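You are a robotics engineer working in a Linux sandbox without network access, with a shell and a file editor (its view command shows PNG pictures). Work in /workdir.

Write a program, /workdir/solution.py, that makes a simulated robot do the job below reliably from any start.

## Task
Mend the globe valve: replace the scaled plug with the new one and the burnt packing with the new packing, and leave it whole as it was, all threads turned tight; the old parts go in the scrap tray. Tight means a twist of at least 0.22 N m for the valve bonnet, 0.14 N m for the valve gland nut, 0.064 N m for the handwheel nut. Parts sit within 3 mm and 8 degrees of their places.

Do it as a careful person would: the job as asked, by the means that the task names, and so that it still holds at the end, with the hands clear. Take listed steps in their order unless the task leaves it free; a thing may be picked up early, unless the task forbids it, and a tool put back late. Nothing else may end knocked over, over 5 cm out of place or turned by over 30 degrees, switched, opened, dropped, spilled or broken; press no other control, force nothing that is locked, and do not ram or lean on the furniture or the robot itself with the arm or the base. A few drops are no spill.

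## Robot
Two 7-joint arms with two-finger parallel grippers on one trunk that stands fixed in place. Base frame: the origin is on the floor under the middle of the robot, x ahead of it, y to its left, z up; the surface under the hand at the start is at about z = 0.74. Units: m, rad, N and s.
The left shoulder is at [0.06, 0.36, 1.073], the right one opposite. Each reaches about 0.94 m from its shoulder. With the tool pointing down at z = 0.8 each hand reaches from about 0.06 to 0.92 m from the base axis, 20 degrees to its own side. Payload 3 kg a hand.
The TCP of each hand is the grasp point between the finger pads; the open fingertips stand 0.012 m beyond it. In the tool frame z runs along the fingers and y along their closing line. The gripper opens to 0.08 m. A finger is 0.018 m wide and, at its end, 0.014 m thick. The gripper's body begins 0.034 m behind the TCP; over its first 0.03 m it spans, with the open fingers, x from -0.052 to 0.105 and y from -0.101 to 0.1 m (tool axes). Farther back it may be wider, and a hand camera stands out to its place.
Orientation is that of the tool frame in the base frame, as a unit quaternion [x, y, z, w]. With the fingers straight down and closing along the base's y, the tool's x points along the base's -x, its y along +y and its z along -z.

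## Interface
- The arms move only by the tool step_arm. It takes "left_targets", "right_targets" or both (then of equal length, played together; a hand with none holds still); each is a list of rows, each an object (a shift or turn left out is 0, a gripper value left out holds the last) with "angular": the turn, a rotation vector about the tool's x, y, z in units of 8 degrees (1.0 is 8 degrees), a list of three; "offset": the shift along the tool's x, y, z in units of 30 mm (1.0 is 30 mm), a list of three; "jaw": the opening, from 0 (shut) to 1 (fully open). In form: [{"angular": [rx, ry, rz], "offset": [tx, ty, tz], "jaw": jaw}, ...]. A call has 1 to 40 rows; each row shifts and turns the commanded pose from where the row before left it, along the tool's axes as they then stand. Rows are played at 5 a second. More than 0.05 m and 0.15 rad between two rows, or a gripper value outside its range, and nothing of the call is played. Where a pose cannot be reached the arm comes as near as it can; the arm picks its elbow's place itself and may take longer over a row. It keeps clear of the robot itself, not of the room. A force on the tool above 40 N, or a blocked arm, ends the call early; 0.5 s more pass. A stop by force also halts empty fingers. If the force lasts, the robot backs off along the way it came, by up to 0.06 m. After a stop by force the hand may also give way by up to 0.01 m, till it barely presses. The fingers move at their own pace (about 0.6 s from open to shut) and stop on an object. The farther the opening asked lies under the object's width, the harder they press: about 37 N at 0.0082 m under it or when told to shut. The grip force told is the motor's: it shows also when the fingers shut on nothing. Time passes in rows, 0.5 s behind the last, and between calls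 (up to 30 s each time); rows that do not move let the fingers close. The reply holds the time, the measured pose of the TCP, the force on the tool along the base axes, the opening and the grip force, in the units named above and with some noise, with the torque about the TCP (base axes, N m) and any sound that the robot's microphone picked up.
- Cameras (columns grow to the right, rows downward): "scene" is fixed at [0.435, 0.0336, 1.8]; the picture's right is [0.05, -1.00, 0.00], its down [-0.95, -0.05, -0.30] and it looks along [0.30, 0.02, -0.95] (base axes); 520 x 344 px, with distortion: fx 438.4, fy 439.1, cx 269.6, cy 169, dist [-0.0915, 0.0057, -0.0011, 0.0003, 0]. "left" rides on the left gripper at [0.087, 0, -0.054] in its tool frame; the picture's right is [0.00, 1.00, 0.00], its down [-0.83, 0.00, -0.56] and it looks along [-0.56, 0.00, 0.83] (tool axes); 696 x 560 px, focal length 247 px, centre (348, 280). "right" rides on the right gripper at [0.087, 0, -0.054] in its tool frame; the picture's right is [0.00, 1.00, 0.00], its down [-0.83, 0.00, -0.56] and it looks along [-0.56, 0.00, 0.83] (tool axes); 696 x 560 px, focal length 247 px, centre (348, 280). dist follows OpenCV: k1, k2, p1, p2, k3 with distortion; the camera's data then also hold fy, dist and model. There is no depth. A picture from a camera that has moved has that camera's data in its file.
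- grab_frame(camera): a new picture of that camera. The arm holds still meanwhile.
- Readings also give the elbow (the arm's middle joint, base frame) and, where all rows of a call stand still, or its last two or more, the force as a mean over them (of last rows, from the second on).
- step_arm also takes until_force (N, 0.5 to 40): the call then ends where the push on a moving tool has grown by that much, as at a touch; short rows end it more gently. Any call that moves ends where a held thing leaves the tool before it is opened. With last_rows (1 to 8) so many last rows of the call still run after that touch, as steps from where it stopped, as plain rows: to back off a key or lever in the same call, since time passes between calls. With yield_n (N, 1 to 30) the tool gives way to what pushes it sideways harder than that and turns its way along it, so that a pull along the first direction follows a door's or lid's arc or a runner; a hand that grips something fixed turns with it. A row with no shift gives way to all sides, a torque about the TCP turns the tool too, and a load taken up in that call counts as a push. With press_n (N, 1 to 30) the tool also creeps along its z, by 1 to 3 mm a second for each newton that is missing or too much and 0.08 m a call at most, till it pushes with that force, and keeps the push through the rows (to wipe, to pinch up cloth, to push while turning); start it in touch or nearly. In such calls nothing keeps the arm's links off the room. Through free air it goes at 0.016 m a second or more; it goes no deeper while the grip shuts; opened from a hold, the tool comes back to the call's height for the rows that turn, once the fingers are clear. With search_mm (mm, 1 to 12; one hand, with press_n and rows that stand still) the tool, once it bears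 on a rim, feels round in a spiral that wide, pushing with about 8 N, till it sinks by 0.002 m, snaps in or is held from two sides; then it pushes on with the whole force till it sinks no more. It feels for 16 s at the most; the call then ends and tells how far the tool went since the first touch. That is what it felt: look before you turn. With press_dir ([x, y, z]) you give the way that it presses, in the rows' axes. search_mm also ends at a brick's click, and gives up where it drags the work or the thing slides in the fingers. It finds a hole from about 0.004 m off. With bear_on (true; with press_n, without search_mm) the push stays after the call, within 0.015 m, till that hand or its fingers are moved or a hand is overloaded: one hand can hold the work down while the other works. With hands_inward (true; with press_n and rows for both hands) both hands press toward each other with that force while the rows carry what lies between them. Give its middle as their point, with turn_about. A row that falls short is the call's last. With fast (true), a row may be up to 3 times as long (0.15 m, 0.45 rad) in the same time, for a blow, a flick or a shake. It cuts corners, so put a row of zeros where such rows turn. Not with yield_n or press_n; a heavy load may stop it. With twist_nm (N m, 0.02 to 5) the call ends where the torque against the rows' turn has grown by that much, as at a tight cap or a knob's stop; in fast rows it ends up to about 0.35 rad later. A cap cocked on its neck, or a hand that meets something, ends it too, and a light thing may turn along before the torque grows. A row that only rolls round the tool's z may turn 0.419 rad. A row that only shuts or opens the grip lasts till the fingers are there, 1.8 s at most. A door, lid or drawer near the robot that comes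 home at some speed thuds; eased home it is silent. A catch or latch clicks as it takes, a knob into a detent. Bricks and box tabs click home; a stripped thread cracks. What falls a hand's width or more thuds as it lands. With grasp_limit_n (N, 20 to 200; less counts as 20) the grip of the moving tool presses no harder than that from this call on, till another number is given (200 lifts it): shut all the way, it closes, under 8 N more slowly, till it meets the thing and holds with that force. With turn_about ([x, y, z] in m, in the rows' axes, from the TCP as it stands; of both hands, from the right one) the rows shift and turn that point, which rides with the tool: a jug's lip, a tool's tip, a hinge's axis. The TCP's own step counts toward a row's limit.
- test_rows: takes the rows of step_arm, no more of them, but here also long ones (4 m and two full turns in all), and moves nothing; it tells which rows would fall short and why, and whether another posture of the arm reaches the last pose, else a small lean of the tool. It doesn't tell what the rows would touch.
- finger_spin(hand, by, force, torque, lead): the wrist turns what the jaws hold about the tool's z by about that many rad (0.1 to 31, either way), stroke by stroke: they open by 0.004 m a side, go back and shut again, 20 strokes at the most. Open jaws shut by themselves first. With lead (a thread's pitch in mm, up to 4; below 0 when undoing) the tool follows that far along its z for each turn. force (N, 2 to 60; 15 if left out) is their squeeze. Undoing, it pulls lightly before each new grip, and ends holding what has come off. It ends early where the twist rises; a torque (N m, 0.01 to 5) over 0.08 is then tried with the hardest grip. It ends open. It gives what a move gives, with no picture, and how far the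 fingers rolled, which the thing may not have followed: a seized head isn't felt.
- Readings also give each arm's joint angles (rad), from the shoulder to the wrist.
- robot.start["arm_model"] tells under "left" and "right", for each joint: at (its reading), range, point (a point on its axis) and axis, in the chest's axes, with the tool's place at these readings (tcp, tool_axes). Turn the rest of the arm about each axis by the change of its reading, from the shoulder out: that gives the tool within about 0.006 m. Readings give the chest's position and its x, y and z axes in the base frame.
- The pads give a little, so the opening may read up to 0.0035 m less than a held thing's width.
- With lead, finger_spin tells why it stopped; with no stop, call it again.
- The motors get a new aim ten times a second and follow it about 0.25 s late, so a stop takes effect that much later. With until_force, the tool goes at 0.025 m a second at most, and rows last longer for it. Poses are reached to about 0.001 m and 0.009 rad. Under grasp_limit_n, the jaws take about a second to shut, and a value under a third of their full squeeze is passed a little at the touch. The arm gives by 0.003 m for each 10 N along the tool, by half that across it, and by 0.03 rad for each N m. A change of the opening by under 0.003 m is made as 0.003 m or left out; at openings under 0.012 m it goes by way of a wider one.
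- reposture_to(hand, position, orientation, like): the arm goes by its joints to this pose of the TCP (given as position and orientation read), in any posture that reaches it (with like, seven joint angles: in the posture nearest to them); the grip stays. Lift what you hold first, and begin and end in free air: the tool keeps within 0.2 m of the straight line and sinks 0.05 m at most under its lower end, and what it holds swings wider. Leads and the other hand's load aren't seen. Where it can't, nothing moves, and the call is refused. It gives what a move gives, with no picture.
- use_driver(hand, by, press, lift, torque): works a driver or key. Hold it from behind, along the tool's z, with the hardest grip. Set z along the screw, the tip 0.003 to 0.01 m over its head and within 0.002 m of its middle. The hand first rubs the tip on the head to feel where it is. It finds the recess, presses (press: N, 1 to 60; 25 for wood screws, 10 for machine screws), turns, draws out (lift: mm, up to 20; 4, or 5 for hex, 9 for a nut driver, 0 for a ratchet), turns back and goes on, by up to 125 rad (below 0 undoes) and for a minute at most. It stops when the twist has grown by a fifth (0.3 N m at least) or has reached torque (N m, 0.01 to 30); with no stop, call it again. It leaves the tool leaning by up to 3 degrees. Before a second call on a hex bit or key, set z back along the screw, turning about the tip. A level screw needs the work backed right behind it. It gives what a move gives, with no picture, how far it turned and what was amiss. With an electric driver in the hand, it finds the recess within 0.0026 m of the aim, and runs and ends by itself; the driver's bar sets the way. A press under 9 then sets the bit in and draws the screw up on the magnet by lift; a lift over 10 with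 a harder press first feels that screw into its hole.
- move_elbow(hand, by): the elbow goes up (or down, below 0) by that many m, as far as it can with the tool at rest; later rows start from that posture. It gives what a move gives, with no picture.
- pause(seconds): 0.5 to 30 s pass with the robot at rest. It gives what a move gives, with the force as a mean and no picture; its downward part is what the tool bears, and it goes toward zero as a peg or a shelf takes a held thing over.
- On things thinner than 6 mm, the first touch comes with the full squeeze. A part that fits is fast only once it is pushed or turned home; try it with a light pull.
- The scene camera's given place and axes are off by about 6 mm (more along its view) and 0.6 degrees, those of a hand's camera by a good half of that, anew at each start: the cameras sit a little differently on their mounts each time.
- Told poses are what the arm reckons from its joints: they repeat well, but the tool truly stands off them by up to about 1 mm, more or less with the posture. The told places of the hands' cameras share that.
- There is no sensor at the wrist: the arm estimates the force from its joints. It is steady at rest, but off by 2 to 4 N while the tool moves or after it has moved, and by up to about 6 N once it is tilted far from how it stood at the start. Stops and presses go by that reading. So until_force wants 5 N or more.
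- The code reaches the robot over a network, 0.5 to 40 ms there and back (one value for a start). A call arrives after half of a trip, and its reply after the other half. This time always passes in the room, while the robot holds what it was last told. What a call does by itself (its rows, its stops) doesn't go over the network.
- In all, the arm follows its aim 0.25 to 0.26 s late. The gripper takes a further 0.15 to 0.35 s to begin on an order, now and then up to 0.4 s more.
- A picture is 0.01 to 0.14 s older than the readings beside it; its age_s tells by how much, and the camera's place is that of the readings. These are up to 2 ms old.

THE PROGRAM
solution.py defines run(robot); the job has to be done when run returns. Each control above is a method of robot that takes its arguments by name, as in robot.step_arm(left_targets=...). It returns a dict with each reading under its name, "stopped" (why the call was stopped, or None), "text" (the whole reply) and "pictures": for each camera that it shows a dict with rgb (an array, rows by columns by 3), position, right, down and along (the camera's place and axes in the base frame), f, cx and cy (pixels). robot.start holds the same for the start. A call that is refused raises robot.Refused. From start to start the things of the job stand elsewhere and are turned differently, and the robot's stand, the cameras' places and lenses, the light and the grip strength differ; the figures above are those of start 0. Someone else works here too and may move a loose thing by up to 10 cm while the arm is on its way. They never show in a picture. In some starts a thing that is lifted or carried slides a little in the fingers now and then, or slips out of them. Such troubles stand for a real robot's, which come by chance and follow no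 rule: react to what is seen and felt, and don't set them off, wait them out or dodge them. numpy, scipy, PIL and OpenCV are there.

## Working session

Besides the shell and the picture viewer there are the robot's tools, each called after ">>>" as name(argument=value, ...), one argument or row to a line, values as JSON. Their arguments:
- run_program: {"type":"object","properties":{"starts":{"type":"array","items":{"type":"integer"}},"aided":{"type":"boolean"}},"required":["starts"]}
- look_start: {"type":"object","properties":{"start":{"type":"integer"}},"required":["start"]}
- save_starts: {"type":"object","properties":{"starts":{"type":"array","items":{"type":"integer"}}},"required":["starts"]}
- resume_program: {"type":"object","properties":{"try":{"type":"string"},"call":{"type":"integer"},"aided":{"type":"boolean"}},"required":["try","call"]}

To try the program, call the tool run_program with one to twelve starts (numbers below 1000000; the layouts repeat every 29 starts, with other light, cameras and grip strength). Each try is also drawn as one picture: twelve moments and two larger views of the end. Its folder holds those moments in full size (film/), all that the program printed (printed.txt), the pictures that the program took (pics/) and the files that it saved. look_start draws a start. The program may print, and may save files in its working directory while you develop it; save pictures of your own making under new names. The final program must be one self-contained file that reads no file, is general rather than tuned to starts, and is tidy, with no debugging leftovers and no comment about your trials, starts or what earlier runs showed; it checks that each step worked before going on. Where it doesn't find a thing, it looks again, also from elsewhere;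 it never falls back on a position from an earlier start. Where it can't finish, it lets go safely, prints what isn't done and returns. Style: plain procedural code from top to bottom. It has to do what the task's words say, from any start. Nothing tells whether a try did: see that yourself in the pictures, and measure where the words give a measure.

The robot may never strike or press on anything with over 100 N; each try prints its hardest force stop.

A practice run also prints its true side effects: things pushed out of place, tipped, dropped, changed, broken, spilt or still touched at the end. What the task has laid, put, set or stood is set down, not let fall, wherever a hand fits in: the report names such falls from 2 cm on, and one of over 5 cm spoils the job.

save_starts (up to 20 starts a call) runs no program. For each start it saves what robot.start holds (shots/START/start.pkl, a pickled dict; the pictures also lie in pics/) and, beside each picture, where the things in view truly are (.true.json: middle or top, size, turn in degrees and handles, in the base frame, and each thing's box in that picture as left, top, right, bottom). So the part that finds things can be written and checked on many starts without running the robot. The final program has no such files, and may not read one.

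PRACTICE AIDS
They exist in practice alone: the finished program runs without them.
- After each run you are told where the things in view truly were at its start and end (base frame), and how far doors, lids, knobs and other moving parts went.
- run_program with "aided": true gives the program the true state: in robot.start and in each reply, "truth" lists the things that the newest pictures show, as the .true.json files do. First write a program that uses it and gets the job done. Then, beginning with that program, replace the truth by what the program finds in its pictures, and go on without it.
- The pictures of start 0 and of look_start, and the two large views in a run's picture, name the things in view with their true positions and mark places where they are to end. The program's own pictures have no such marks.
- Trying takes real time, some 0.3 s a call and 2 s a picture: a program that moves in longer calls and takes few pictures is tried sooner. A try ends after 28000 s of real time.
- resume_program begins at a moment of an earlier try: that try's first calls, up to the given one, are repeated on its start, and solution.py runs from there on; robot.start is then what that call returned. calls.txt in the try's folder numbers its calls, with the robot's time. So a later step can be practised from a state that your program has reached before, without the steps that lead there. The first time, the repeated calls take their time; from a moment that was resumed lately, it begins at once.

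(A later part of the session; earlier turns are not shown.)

View /workdir/pics/m.png

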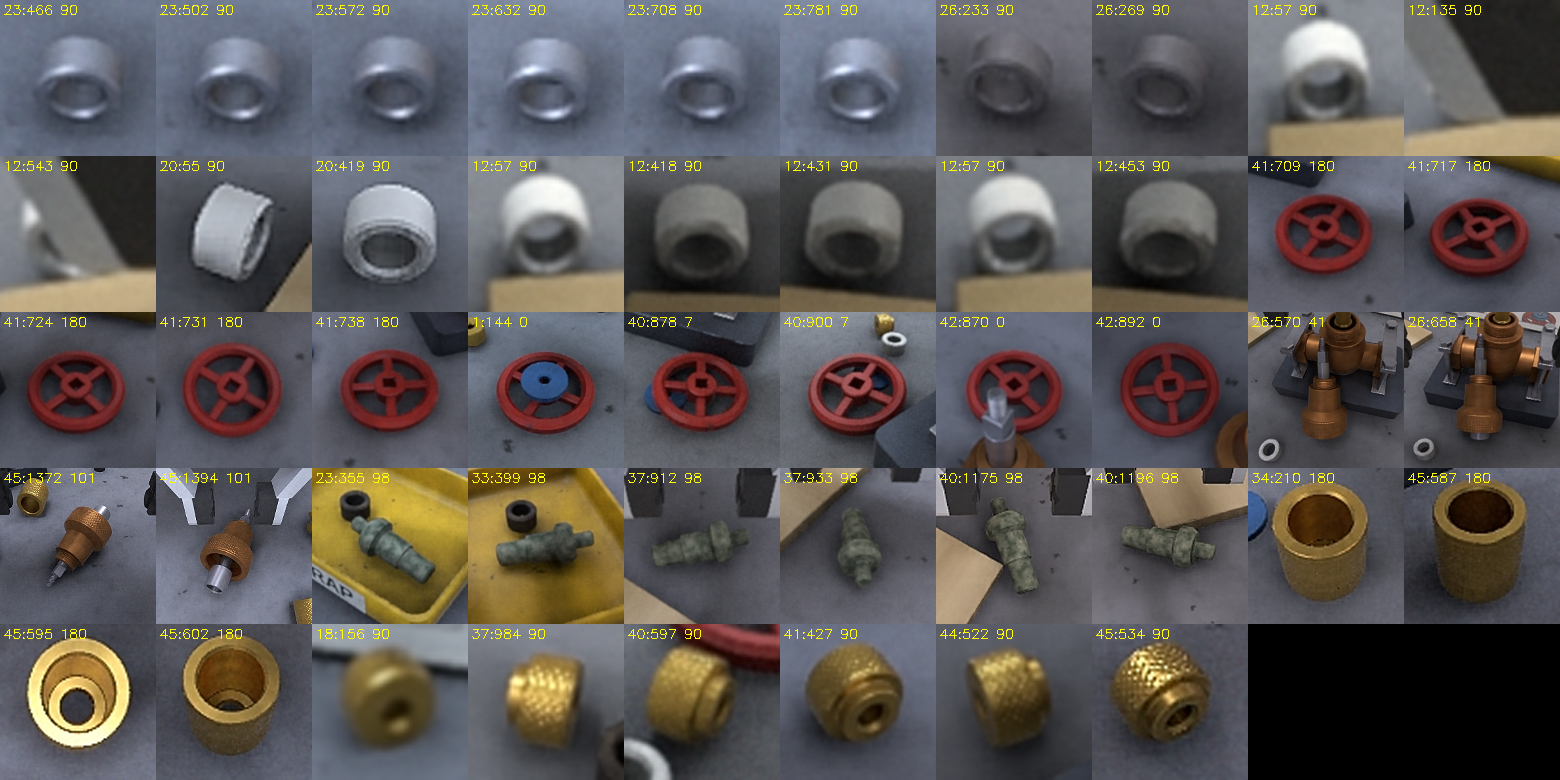

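```bash
cd /workdir; ls; ls dev src; wc -l src/*; cat dev/cfg.json; cat src/a_head.py src/b_motion.py src/c_room.py
```

```text
dev
pics
runs
shots
solution.py
src
src_035
src_truth
start0
dev:
at.py
br.sh
build.sh
cal1.py
cfg.json
col.py
collect.py
cons.py
crop.py
drop.py
ds.pkl
ds.py
ed.py
full.py
hough.py
hshow.py
kin.py
lay.py
lib0.py
lib1.py
lib2.py
lint.py
mont.py
pad1.py
pad2.py
pad3.py
prof.py
rect.py
sum.sh
sum2.sh
t1.py
t10.py
t11.py
t12.py
t13.py
t2.py
t3.py
t4.py
t5.py
t6.py
t7.py
t8.py
t9.py
track.py
vl.py

src:
a_head.py
b_motion.py
c_room.py
d_find.py
d_search.py
d_see.py
e_handle.py
f_valve.py
g_job.py
z_dev.py
  131 src/a_head.py
  226 src/b_motion.py
   83 src/c_room.py
  320 src/d_find.py
  107 src/d_search.py
  178 src/d_see.py
  232 src/e_handle.py
  244 src/f_valve.py
  173 src/g_job.py
  108 src/z_dev.py
 1802 total
{"extra": "collect.py"}
"""Mends a globe valve: strips it, swaps its plug and packing, and builds it up again."""
import re

import cv2
import numpy as np
from scipy.optimize import least_squares
from scipy.spatial.transform import Rotation

TABLE = 0.74
SIDE = {'left': 1, 'right': -1}
OTHER = {'left': 'right', 'right': 'left'}
UP = np.array([0.0, 0.0, 1.0])
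DOWN = np.diag([-1.0, 1.0, -1.0])
TURN = 2 * np.pi
TRAVEL = TABLE + 0.23
REACH = 0.79
FINGERTIP = 0.012
CLEARANCE = 0.014   # how much wider than a part the fingers open to pass round it
TIGHT = 100     # the cost of a pose in which the hand barely fits
MAP_CELL = 0.002
CHROMA = 2.0    # how much more a change of hue counts toward an edge than one of brightness
FAINT = 0.015   # the slope of brightness, per pixel, at which an edge begins to count

# Metres. grip: the TCP over the part's foot; seat: the foot over the table in the whole valve.
# least: the score at which a fit in a picture counts as that part.
PARTS = {
    'nut': dict(tall=0.013, wide=0.017, jaws=0.016, grip=0.0145, seat=0.169, colour='brass', least=0.5),
    'washer': dict(tall=0.004, wide=0.025, jaws=0.0245, grip=0.0115, seat=0.165, colour='blue', least=0.4),
    'wheel': dict(tall=0.010, wide=0.056, jaws=0.0535, grip=0.013, seat=0.155, colour='red', least=0.35),
    'gland': dict(tall=0.032, wide=0.029, jaws=0.0288, grip=0.033, seat=0.112, colour='brass', least=0.42),
    'follower': dict(tall=0.009, wide=0.017, jaws=0.0166, grip=0.0135, seat=0.131, colour='steel', least=0.52),
    'old packing': dict(tall=0.011, wide=0.017, jaws=0.0166, grip=0.0135, seat=0.120, colour='burnt', least=0.48),
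    'new packing': dict(tall=0.011, wide=0.017, jaws=0.0166, grip=0.0135, seat=0.120, colour='white', least=0.38),
    'bonnet': dict(tall=0.048, wide=0.042, jaws=0.028, grip=0.040, seat=0.072, colour='copper', least=0.3),
    'spindle': dict(tall=0.0915, wide=0.042, jaws=0.0099, grip=0.065, seat=0.084, colour='copper', least=0.3),
    'old plug': dict(tall=0.050, wide=0.021, jaws=0.0112, grip=0.047, seat=0.048, colour='scale', least=0.28),
    'new plug': dict(tall=0.050, wide=0.021, jaws=0.0112, grip=0.047, seat=0.048, colour='brass', least=0.28),
}
REVERSIBLE = ('washer', 'follower', 'old packing', 'new packing')
# Half sections of the turned parts: radius and height in millimetres.
PACKING = [(0, 0), (5.5, 0), (8.6, 0.3), (8.6, 10.7), (5.5, 11), (0, 11)]
PLUG = [(0, 0), (3.8, 0.6), (3.8, 10), (7.8, 10.3), (10.6, 14), (10.6, 18), (7.4, 20.3), (7.4, 34.5), (5.7, 35),
        (5.7, 49.5), (0, 50)]
SECTIONS = {
    'body': [(0, 72), (20.2, 72), (14.2, 75.5), (14.2, 82), (11.5, 82), (0, 82)],
    'bonnet': [(0, 0), (20.7, 0), (20.7, 15.6), (14.5, 21.2), (13.7, 39.5), (9.3, 40), (9.3, 47.5), (5.8, 48), (0, 48)],
    'spindle': [(0, 0), (4.9, 0), (4.9, 71.3), (2.3, 80), (2.3, 91), (0, 91.5)],
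    'follower': [(0, 0), (5.7, 0), (8.5, 0.4), (8.5, 8.6), (5.7, 9), (0, 9)],
    'gland': [(0, 0), (9.8, 0), (14.6, 0.8), (14.6, 31), (5.6, 32), (0, 32)],
    'wheel': [(21, 2.7), (25.8, 0), (27.6, 2.9), (27.6, 7.2), (22.7, 10), (21, 7.3)],
    'washer': [(0, 0), (12.6, 0), (12.6, 3.7), (3, 4), (0, 4)],
    'nut': [(0, 0), (6.1, 0), (6.1, 3), (8.8, 3.2), (8.8, 13), (3.8, 13.2), (0, 13.2)],
    'old packing': PACKING, 'new packing': PACKING, 'old plug': PLUG, 'new plug': PLUG,
}
# Logarithms of brightness, red over green and green over blue, all against the table; their spreads; and the mean
# likeness to that colour over a part in plain view.
COLOURS = {
    'table': ((-0.1, 0, 0), (0.35, 0.06, 0.08), 0.5),
    'yellow': ((0.1, 0.23, 1.09), (0.6, 0.12, 0.3), 0.5),
    'brass': ((-0.2, 0.24, 0.68), (0.7, 0.1, 0.22), 0.5),
    'copper': ((-0.6, 0.41, 0.52), (0.6, 0.12, 0.2), 0.4),
    'red': ((-0.8, 0.96, 0.07), (0.7, 0.3, 0.2), 0.3),
    'blue': ((-0.5, -0.42, -0.34), (0.6, 0.2, 0.2), 0.3),
    'burnt': ((-1.2, 0.12, 0.14), (0.45, 0.12, 0.17), 0.25),
    'scale': ((-0.7, 0.0, 0.2), (0.5, 0.08, 0.12), 0.4),
    'white': ((0.5, 0.03, 0.06), (0.28, 0.06, 0.09), 0.18),
    'steel': ((-0.1, 0.01, 0.02), (0.45, 0.06, 0.1), 0.3),
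}
SHADES = (0.0, 0.3, 0.6)    # how much the hand's shadow may take off the brightness
# Turns of each thread and its pitch.
THREADS = {'nut': (6, 0.0008), 'gland': (4, 0.0013), 'bonnet': (4, 0.0015)}
FLOORS = {'table': TABLE, 'tray': TABLE + 0.004, 'board': TABLE + 0.009, 'base': TABLE + 0.018}
BASE_SIZE = np.array([0.09, 0.14])
TRAY_SIZE = np.array([0.12, 0.10])
LEAFLET_WIDTH = 0.42
PAD_SHIFT = np.array([-0.0004, 0, -0.0024])
BODY_TOP = 0.082
BONNET_LIFT = 0.006
BONNET_HANG = 0.013
SPINDLE_TIP = 0.1755
LOWEST_OVER_SPINDLE = SPINDLE_TIP - 0.032

link = {}       # the robot and its newest readings
aim = {}        # hand: pose as x, y, z, yaw and the two parts of its lean
command = {}    # hand: position and axes that the robot has been told to hold
held = {}       # hand: name, foot and axes of the part in the tool's frame
loose = {}      # name: foot, axes and floor of a part that is off the valve
lost = {}       # name: where a part that has to be looked for was last
fitted = {}     # name: height of the foot over the table, for parts on the valve
cameras = {}    # hand: shift and turn of the camera on its mount, and the table's colour in it
scene = {}      # valve, tray, leaflet and the map of the bare table


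class Setback(Exception):
    """A step did not work."""


class Caught(Setback):
    """A part would not come off the valve."""


# ---------------------------------------------------------------- where the parts are

def standing(name, height):
    """The height on the valve of a part and, with the spindle, of the bonnet that comes along with it."""
    bonnet = height - PARTS['spindle']['seat'] + PARTS['bonnet']['seat'] + BONNET_LIFT
    return {name: height, 'bonnet': bonnet} if name == 'spindle' else {name: height}


def forget(name):
    loose.pop(name, None)
    lost.pop(name, None)
    for part in standing(name, 0.0):
        fitted.pop(part, None)


def lose(name, last):
    """Notes that a part has to be looked for, and where it was last."""
    forget(name)
    lost[name] = np.array([*last[:2], TABLE])


def rest_height(name):
    """Where a part belongs now; those on the bonnet stand higher till it is screwed home."""
    raised = name in ('old packing', 'new packing', 'follower', 'gland') and 'bonnet' in fitted
    return PARTS[name]['seat'] + (fitted['bonnet'] - PARTS['bonnet']['seat'] if raised else 0.0)


def note_fitted(name, height):
    forget(name)
    fitted.update(standing(name, height))


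# ---------------------------------------------------------------- poses and motion

def spin(angle):
    return Rotation.from_rotvec([0, 0, angle]).as_matrix()


def heading(angle):
    return np.array([np.cos(angle), np.sin(angle), 0.0])


def make_pose(point, yaw, tilt=0.0, toward=None):
    """Tool pose with this yaw, its fingers tilted from straight down toward a direction."""
    toward = yaw if toward is None else toward
    return np.array([*point, yaw, tilt * np.sin(toward), -tilt * np.cos(toward)])


def axes_of(pose):
    return Rotation.from_rotvec([pose[4], pose[5], 0]).as_matrix() @ spin(pose[3]) @ DOWN


def swing(start, end):
    """The shortest turn from one direction to another, as a rotation vector."""
    normal = np.cross(start, end)
    size = np.linalg.norm(normal)
    return normal / max(size, 1e-12) * np.arctan2(size, start @ end)


def pose_of(point, axes, near_yaw):
    lean = swing(-UP, axes[:, 2])
    flat = Rotation.from_rotvec(-lean).as_matrix() @ axes @ DOWN
    yaw = near_yaw + wrap(np.arctan2(flat[1, 0], flat[0, 0]) - near_yaw)
    return np.array([*point, yaw, lean[0], lean[1]])


def wrap(angle, period=TURN):
    return (angle + period / 2) % period - period / 2


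def shifted(pose, by):
    return np.array([*(pose[:3] + by), *pose[3:]])


def at_height(pose, z):
    return shifted(pose, UP * (z - pose[2]))


def reading(hand, name):
    return link['readings'][f'{hand}_{name}']


def tool(hand):
    return np.array(reading(hand, 'position')), Rotation.from_quat(reading(hand, 'orientation')).as_matrix()


def from_shoulder(hand, point):
    return np.asarray(point)[:2] - link['shoulder'][hand][:2]


def bearing(hand, point):
    x, y = from_shoulder(hand, point)
    return np.arctan2(y, x)


def distance(hand, point):
    return np.linalg.norm(from_shoulder(hand, point))


def mid_yaw(hand, point):
    """The yaw at which the wrist's last joint stands in the middle of its range."""
    return bearing(hand, point) + SIDE[hand] * np.mean(link['roll range'][hand])


def call(control, **arguments):
    try:
        reply = getattr(link['robot'], control)(**arguments)
    except link['robot'].Refused as refusal:
        raise Setback(f'{control} was refused: {refusal}')
    if 'time' in reply:
        link['readings'] = reply
    return reply


def adopt_measured(hand):
    point, axes = tool(hand)
    aim[hand] = pose_of(point, axes, bearing(hand, point) + SIDE[hand] * reading(hand, 'joint angles')[6])
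    command[hand] = point, axes


def plan(hand, poses, step, turn):
    """Rows through the poses, rounded as the robot rounds them, and where they end."""
    last, (point, axes), rows = aim[hand], command[hand], []
    for pose in poses:
        change = pose - last
        count = int(np.ceil(max(np.linalg.norm(change[:3]) / step, np.linalg.norm(change[3:]) / turn, 1) - 1e-6))
        for k in range(1, count + 1):
            between = last + change * k / count
            offset = np.round(axes.T @ (between[:3] - point), 4)
            angular = np.round(Rotation.from_matrix(axes.T @ axes_of(between)).as_rotvec(), 3)
            point, axes = point + axes @ offset, axes @ Rotation.from_rotvec(angular).as_matrix()
            rows.append({'offset': (offset / 0.03).tolist(), 'angular': (angular / np.radians(8)).tolist()})
        last = pose
    return rows, (point, axes)


def reachable(hand, *poses):
    rows, _ = plan(hand, poses, 0.25, 0.5)
    try:
        return 'fall short' not in call('test_rows', **{hand + '_targets': rows[:40]})['text']
    except Setback:
        return False


def jaw_row(opening):
    return {'jaw': float(np.clip(opening / 0.08, 0, 1))}


def play(hand, rows, **options):
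    """Plays rows. True if a touch that was asked for ended them; any other stop is a setback."""
    for first in range(0, len(rows), 40):
        reply = call('step_arm', **{hand + '_targets': rows[first:first + 40]}, **options)
        stopped = reply['stopped'] or ''
        short = 'out of reach' in reply['text']
        if stopped or short:
            break
    if short or (stopped and "row's line" not in reply['text']):
        adopt_measured(hand)
    if hand in held and reading(hand, 'opening') < 0.85 * held[hand]['width']:
        adopt_measured(hand)
        name = held.pop(hand)['name']
        lose(name, aim[hand])
        raise Setback(f'the {name} slipped in the fingers')
    if short or (stopped and 'until_force' not in options):
        raise Setback(f'the {hand} arm did not get through: {stopped or "out of reach"}')
    return bool(stopped)


def move(hand, *poses, step=0.045, turn=0.13, before=(), after=(), opening=None, **options):
    rows, command[hand] = plan(hand, poses, step, turn)
    aim[hand] = poses[-1]
    if opening is not None:
        rows[0].update(jaw_row(opening))
    return play(hand, [*before, *rows, *after], **options)


def glide(hand, pose, opening=None):
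    """A move through free air; it also trims away drift between the plan and the readings."""
    rolling = abs(pose[3] - aim[hand][3]) > 0.6
    step = 0.045 if hand in held else 0.06
    move(hand, pose, step=step, turn=0.3 if rolling else 0.18, opening=opening, fast=True)
    (point, axes), (seen_point, seen_axes) = command[hand], tool(hand)
    error = Rotation.from_matrix(seen_axes @ axes.T).as_rotvec()
    command[hand] = point + 0.1 * (seen_point - point), Rotation.from_rotvec(0.1 * error).as_matrix() @ axes


def feel(hand, pose, force=6, step=0.002):
    """Goes slowly and straight to a pose. True if it touched something on the way."""
    start = aim[hand]
    way = (pose - start)[:3] / max(np.linalg.norm((pose - start)[:3]), 1e-9)
    touched = move(hand, pose, step=step, until_force=force)
    if touched and aim[hand] is pose:
        back = way * (way @ (tool(hand)[0] - pose[:3]))
        aim[hand] = shifted(pose, back)
        command[hand] = command[hand][0] + back, command[hand][1]
    return touched


def set_jaws(hand, opening):
    play(hand, [jaw_row(opening)])
    return reading(hand, 'opening')


def rise(hand):
    if aim[hand][2] < TRAVEL - 0.03:
        glide(hand, at_height(aim[hand], TRAVEL))


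def reposture(hand, pose):
    """Goes by the joints to a place high over a pose, with the elbow over the line from shoulder to hand."""
    height, ahead = max(aim[hand][2], pose[2], TRAVEL + 0.08), bearing(hand, pose)
    if aim[hand][2] < height - 0.01 and reachable(hand, at_height(aim[hand], height)):
        glide(hand, at_height(aim[hand], height))
    call('reposture_to', hand=hand, position=[*pose[:2].tolist(), float(height)],
         orientation=Rotation.from_matrix(axes_of(pose)).as_quat().tolist(),
         like=np.array([-SIDE[hand] * ahead, 0.4, 0, 1.5, 0, 1.2, SIDE[hand] * (pose[3] - ahead)]).tolist())
    adopt_measured(hand)


def untwist(hand, limit=0.55):
    """Straightens an arm whose elbow has wandered sideways, if it can be done."""
    if abs(reading(hand, 'joint angles')[2]) > limit and hand not in held and np.hypot(*aim[hand][4:]) < 0.3:
        try:
            reposture(hand, aim[hand])
        except Setback as setback:
            print(f'The {hand} arm keeps its posture: {setback}.')


def cross(hand, pose, opening=None):
    """A move high over the table; by the joints if the arm cannot follow the straight line."""
    untwist(hand)
    if not reachable(hand, pose):
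        reposture(hand, pose)
    glide(hand, pose, opening)


def travel(hand, pose, opening=None):
    """Up, across and down to a pose, with the other arm out of the way."""
    go_home(OTHER[hand])
    link['home'].discard(hand)
    rise(hand)
    cross(hand, at_height(pose, max(pose[2], TRAVEL)), opening)
    if pose[2] < TRAVEL - 1e-4:
        glide(hand, pose)


def go_home(hand):
    """Takes a hand out of the other's way; with a part in it, it stays low over the table."""
    if hand not in link['home'] and hand != link['holding']:
        rise(hand)
        if hand in held:
            cross(hand, make_pose(scene['valve'] + [-0.17, 0.22 * SIDE[hand], 0.23], 0.0))
        else:
            glide(hand, at_height(aim[hand], max(aim[hand][2], TRAVEL + 0.06)))
            cross(hand, make_pose(link['shoulder'][hand] + [0.36, 0.04 * SIDE[hand], 0.03], 0.0))
        link['home'].add(hand)


# ---------------------------------------------------------------- room for the hand

def box_points(xs, ys, zs, spacing=0.012):
    grid = [np.linspace(a, b, int(np.ceil(abs(b - a) / spacing)) + 1) for a, b in (xs, ys, zs)]
    return np.stack(np.meshgrid(*grid), -1).reshape(-1, 3)


HAND_BODY = np.vstack([
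    box_points((-0.02, 0.02), (-0.10, 0.10), (-0.10, -0.034)),
    box_points((-0.052, -0.028), (-0.03, 0.03), (-0.078, -0.042)),
    box_points((0.074, 0.108), (-0.022, 0.022), (-0.08, -0.047)),
    box_points((0.02, 0.074), (-0.022, 0.022), (-0.08, -0.062)),
    box_points((-0.045, 0.045), (-0.045, 0.045), (-0.26, -0.10), 0.02),
])


def finger_points(opening):
    pad = box_points((-0.009, 0.009), (0, 0.014), (-0.006, FINGERTIP), 0.007)
    bar = box_points((-0.009, 0.009), (0.004, 0.016), (-0.034, -0.006), 0.007)
    bar[:, 1] -= 0.7 * (bar[:, 2] + 0.006)
    finger = np.vstack([pad, bar]) + [0, opening / 2, 0]
    return np.vstack([finger, finger * [1, -1, 1]])


def box_gap(points, middle, yaw, size, top):
    local = (points - [*middle[:2], 0]) @ spin(yaw)
    beyond = np.column_stack([np.abs(local[:, :2]) - np.array(size) / 2, points[:, 2] - top])
    return np.linalg.norm(np.maximum(beyond, 0), axis=1) + np.minimum(beyond.max(1), 0)


def rod_gap(points, foot, axis, length, radius):
    along = (points - foot) @ axis
    across = np.linalg.norm(points - foot - np.outer(along, axis), axis=1)
    beyond = np.column_stack([across - radius, np.abs(along - length / 2) - length / 2])
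    return np.linalg.norm(np.maximum(beyond, 0), axis=1) + np.minimum(beyond.max(1), 0)


def clutter_gap(points):
    """Distance from the flat things on the table, such as the board and the tray."""
    corner, distances = scene['bare']
    across = sample(distances, (points - corner)[:, 1::-1] / MAP_CELL)
    above = points[:, 2] - TABLE - 0.022
    return np.where(across > 0, np.hypot(across, np.maximum(above, 0)), above)


def gap(points, skip=None):
    """Distance of each point from the valve, the leaflet and the loose parts."""
    valve, yaw = scene['valve'], scene['valve yaw']
    gaps = [box_gap(points, valve, yaw, BASE_SIZE, FLOORS['base']),
            box_gap(points, valve, yaw, (0.076, 0.116), TABLE + 0.071),
            rod_gap(points, valve, UP, BODY_TOP, 0.025)]
    gaps += [rod_gap(points, valve + UP * z, UP, PARTS[name]['tall'], PARTS[name]['wide'] / 2)
             for name, z in fitted.items()]
    gaps += [rod_gap(points, part['foot'], part['axes'][:, 2], PARTS[name]['tall'], PARTS[name]['wide'] / 2)
             for name, part in loose.items() if name != skip]
    if 'leaflet' in scene:
        middle, yaw = scene['leaflet']
        local = (points - middle) @ spin(yaw)
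        gaps.append(np.maximum(0.38 * local[:, 2] - 0.92 * local[:, 0], np.abs(local[:, 1]) - LEAFLET_WIDTH / 2))
    return np.min(gaps, 0)


def room(pose, opening, skip=None):
    """How much room the hand has at a pose and on its way down to it."""
    axes = axes_of(pose)
    body = HAND_BODY @ axes.T + pose[:3]
    fingers = finger_points(opening) @ axes.T + pose[:3]
    return min(body[:, 2].min() - TABLE + 0.004, gap(body).min(), clutter_gap(body).min(),
               gap(fingers, skip).min() + 0.004, gap(np.vstack([body, fingers]) + UP * 0.06, skip).min() + 0.004)


def free_spot(hands, margin=0.07):
    """A bare place in front of the valve that these hands reach."""
    valve = scene['valve']
    spots = box_points((-0.29, -0.13), (-0.3, 0.3), (0, 0), 0.01) + valve
    space = np.minimum(gap(spots), clutter_gap(spots))
    cost = np.linalg.norm(spots - valve, axis=1) + 10 * np.maximum(margin - space, 0)
    for hand in hands:
        away = np.linalg.norm(spots[:, :2] - link['shoulder'][hand][:2], axis=1)
        cost += 0.3 * np.abs(away - 0.5) + 20 * np.maximum(away - 0.72, 0) + 20 * np.maximum(0.36 - away, 0)
    return spots[np.argmin(cost)]
```

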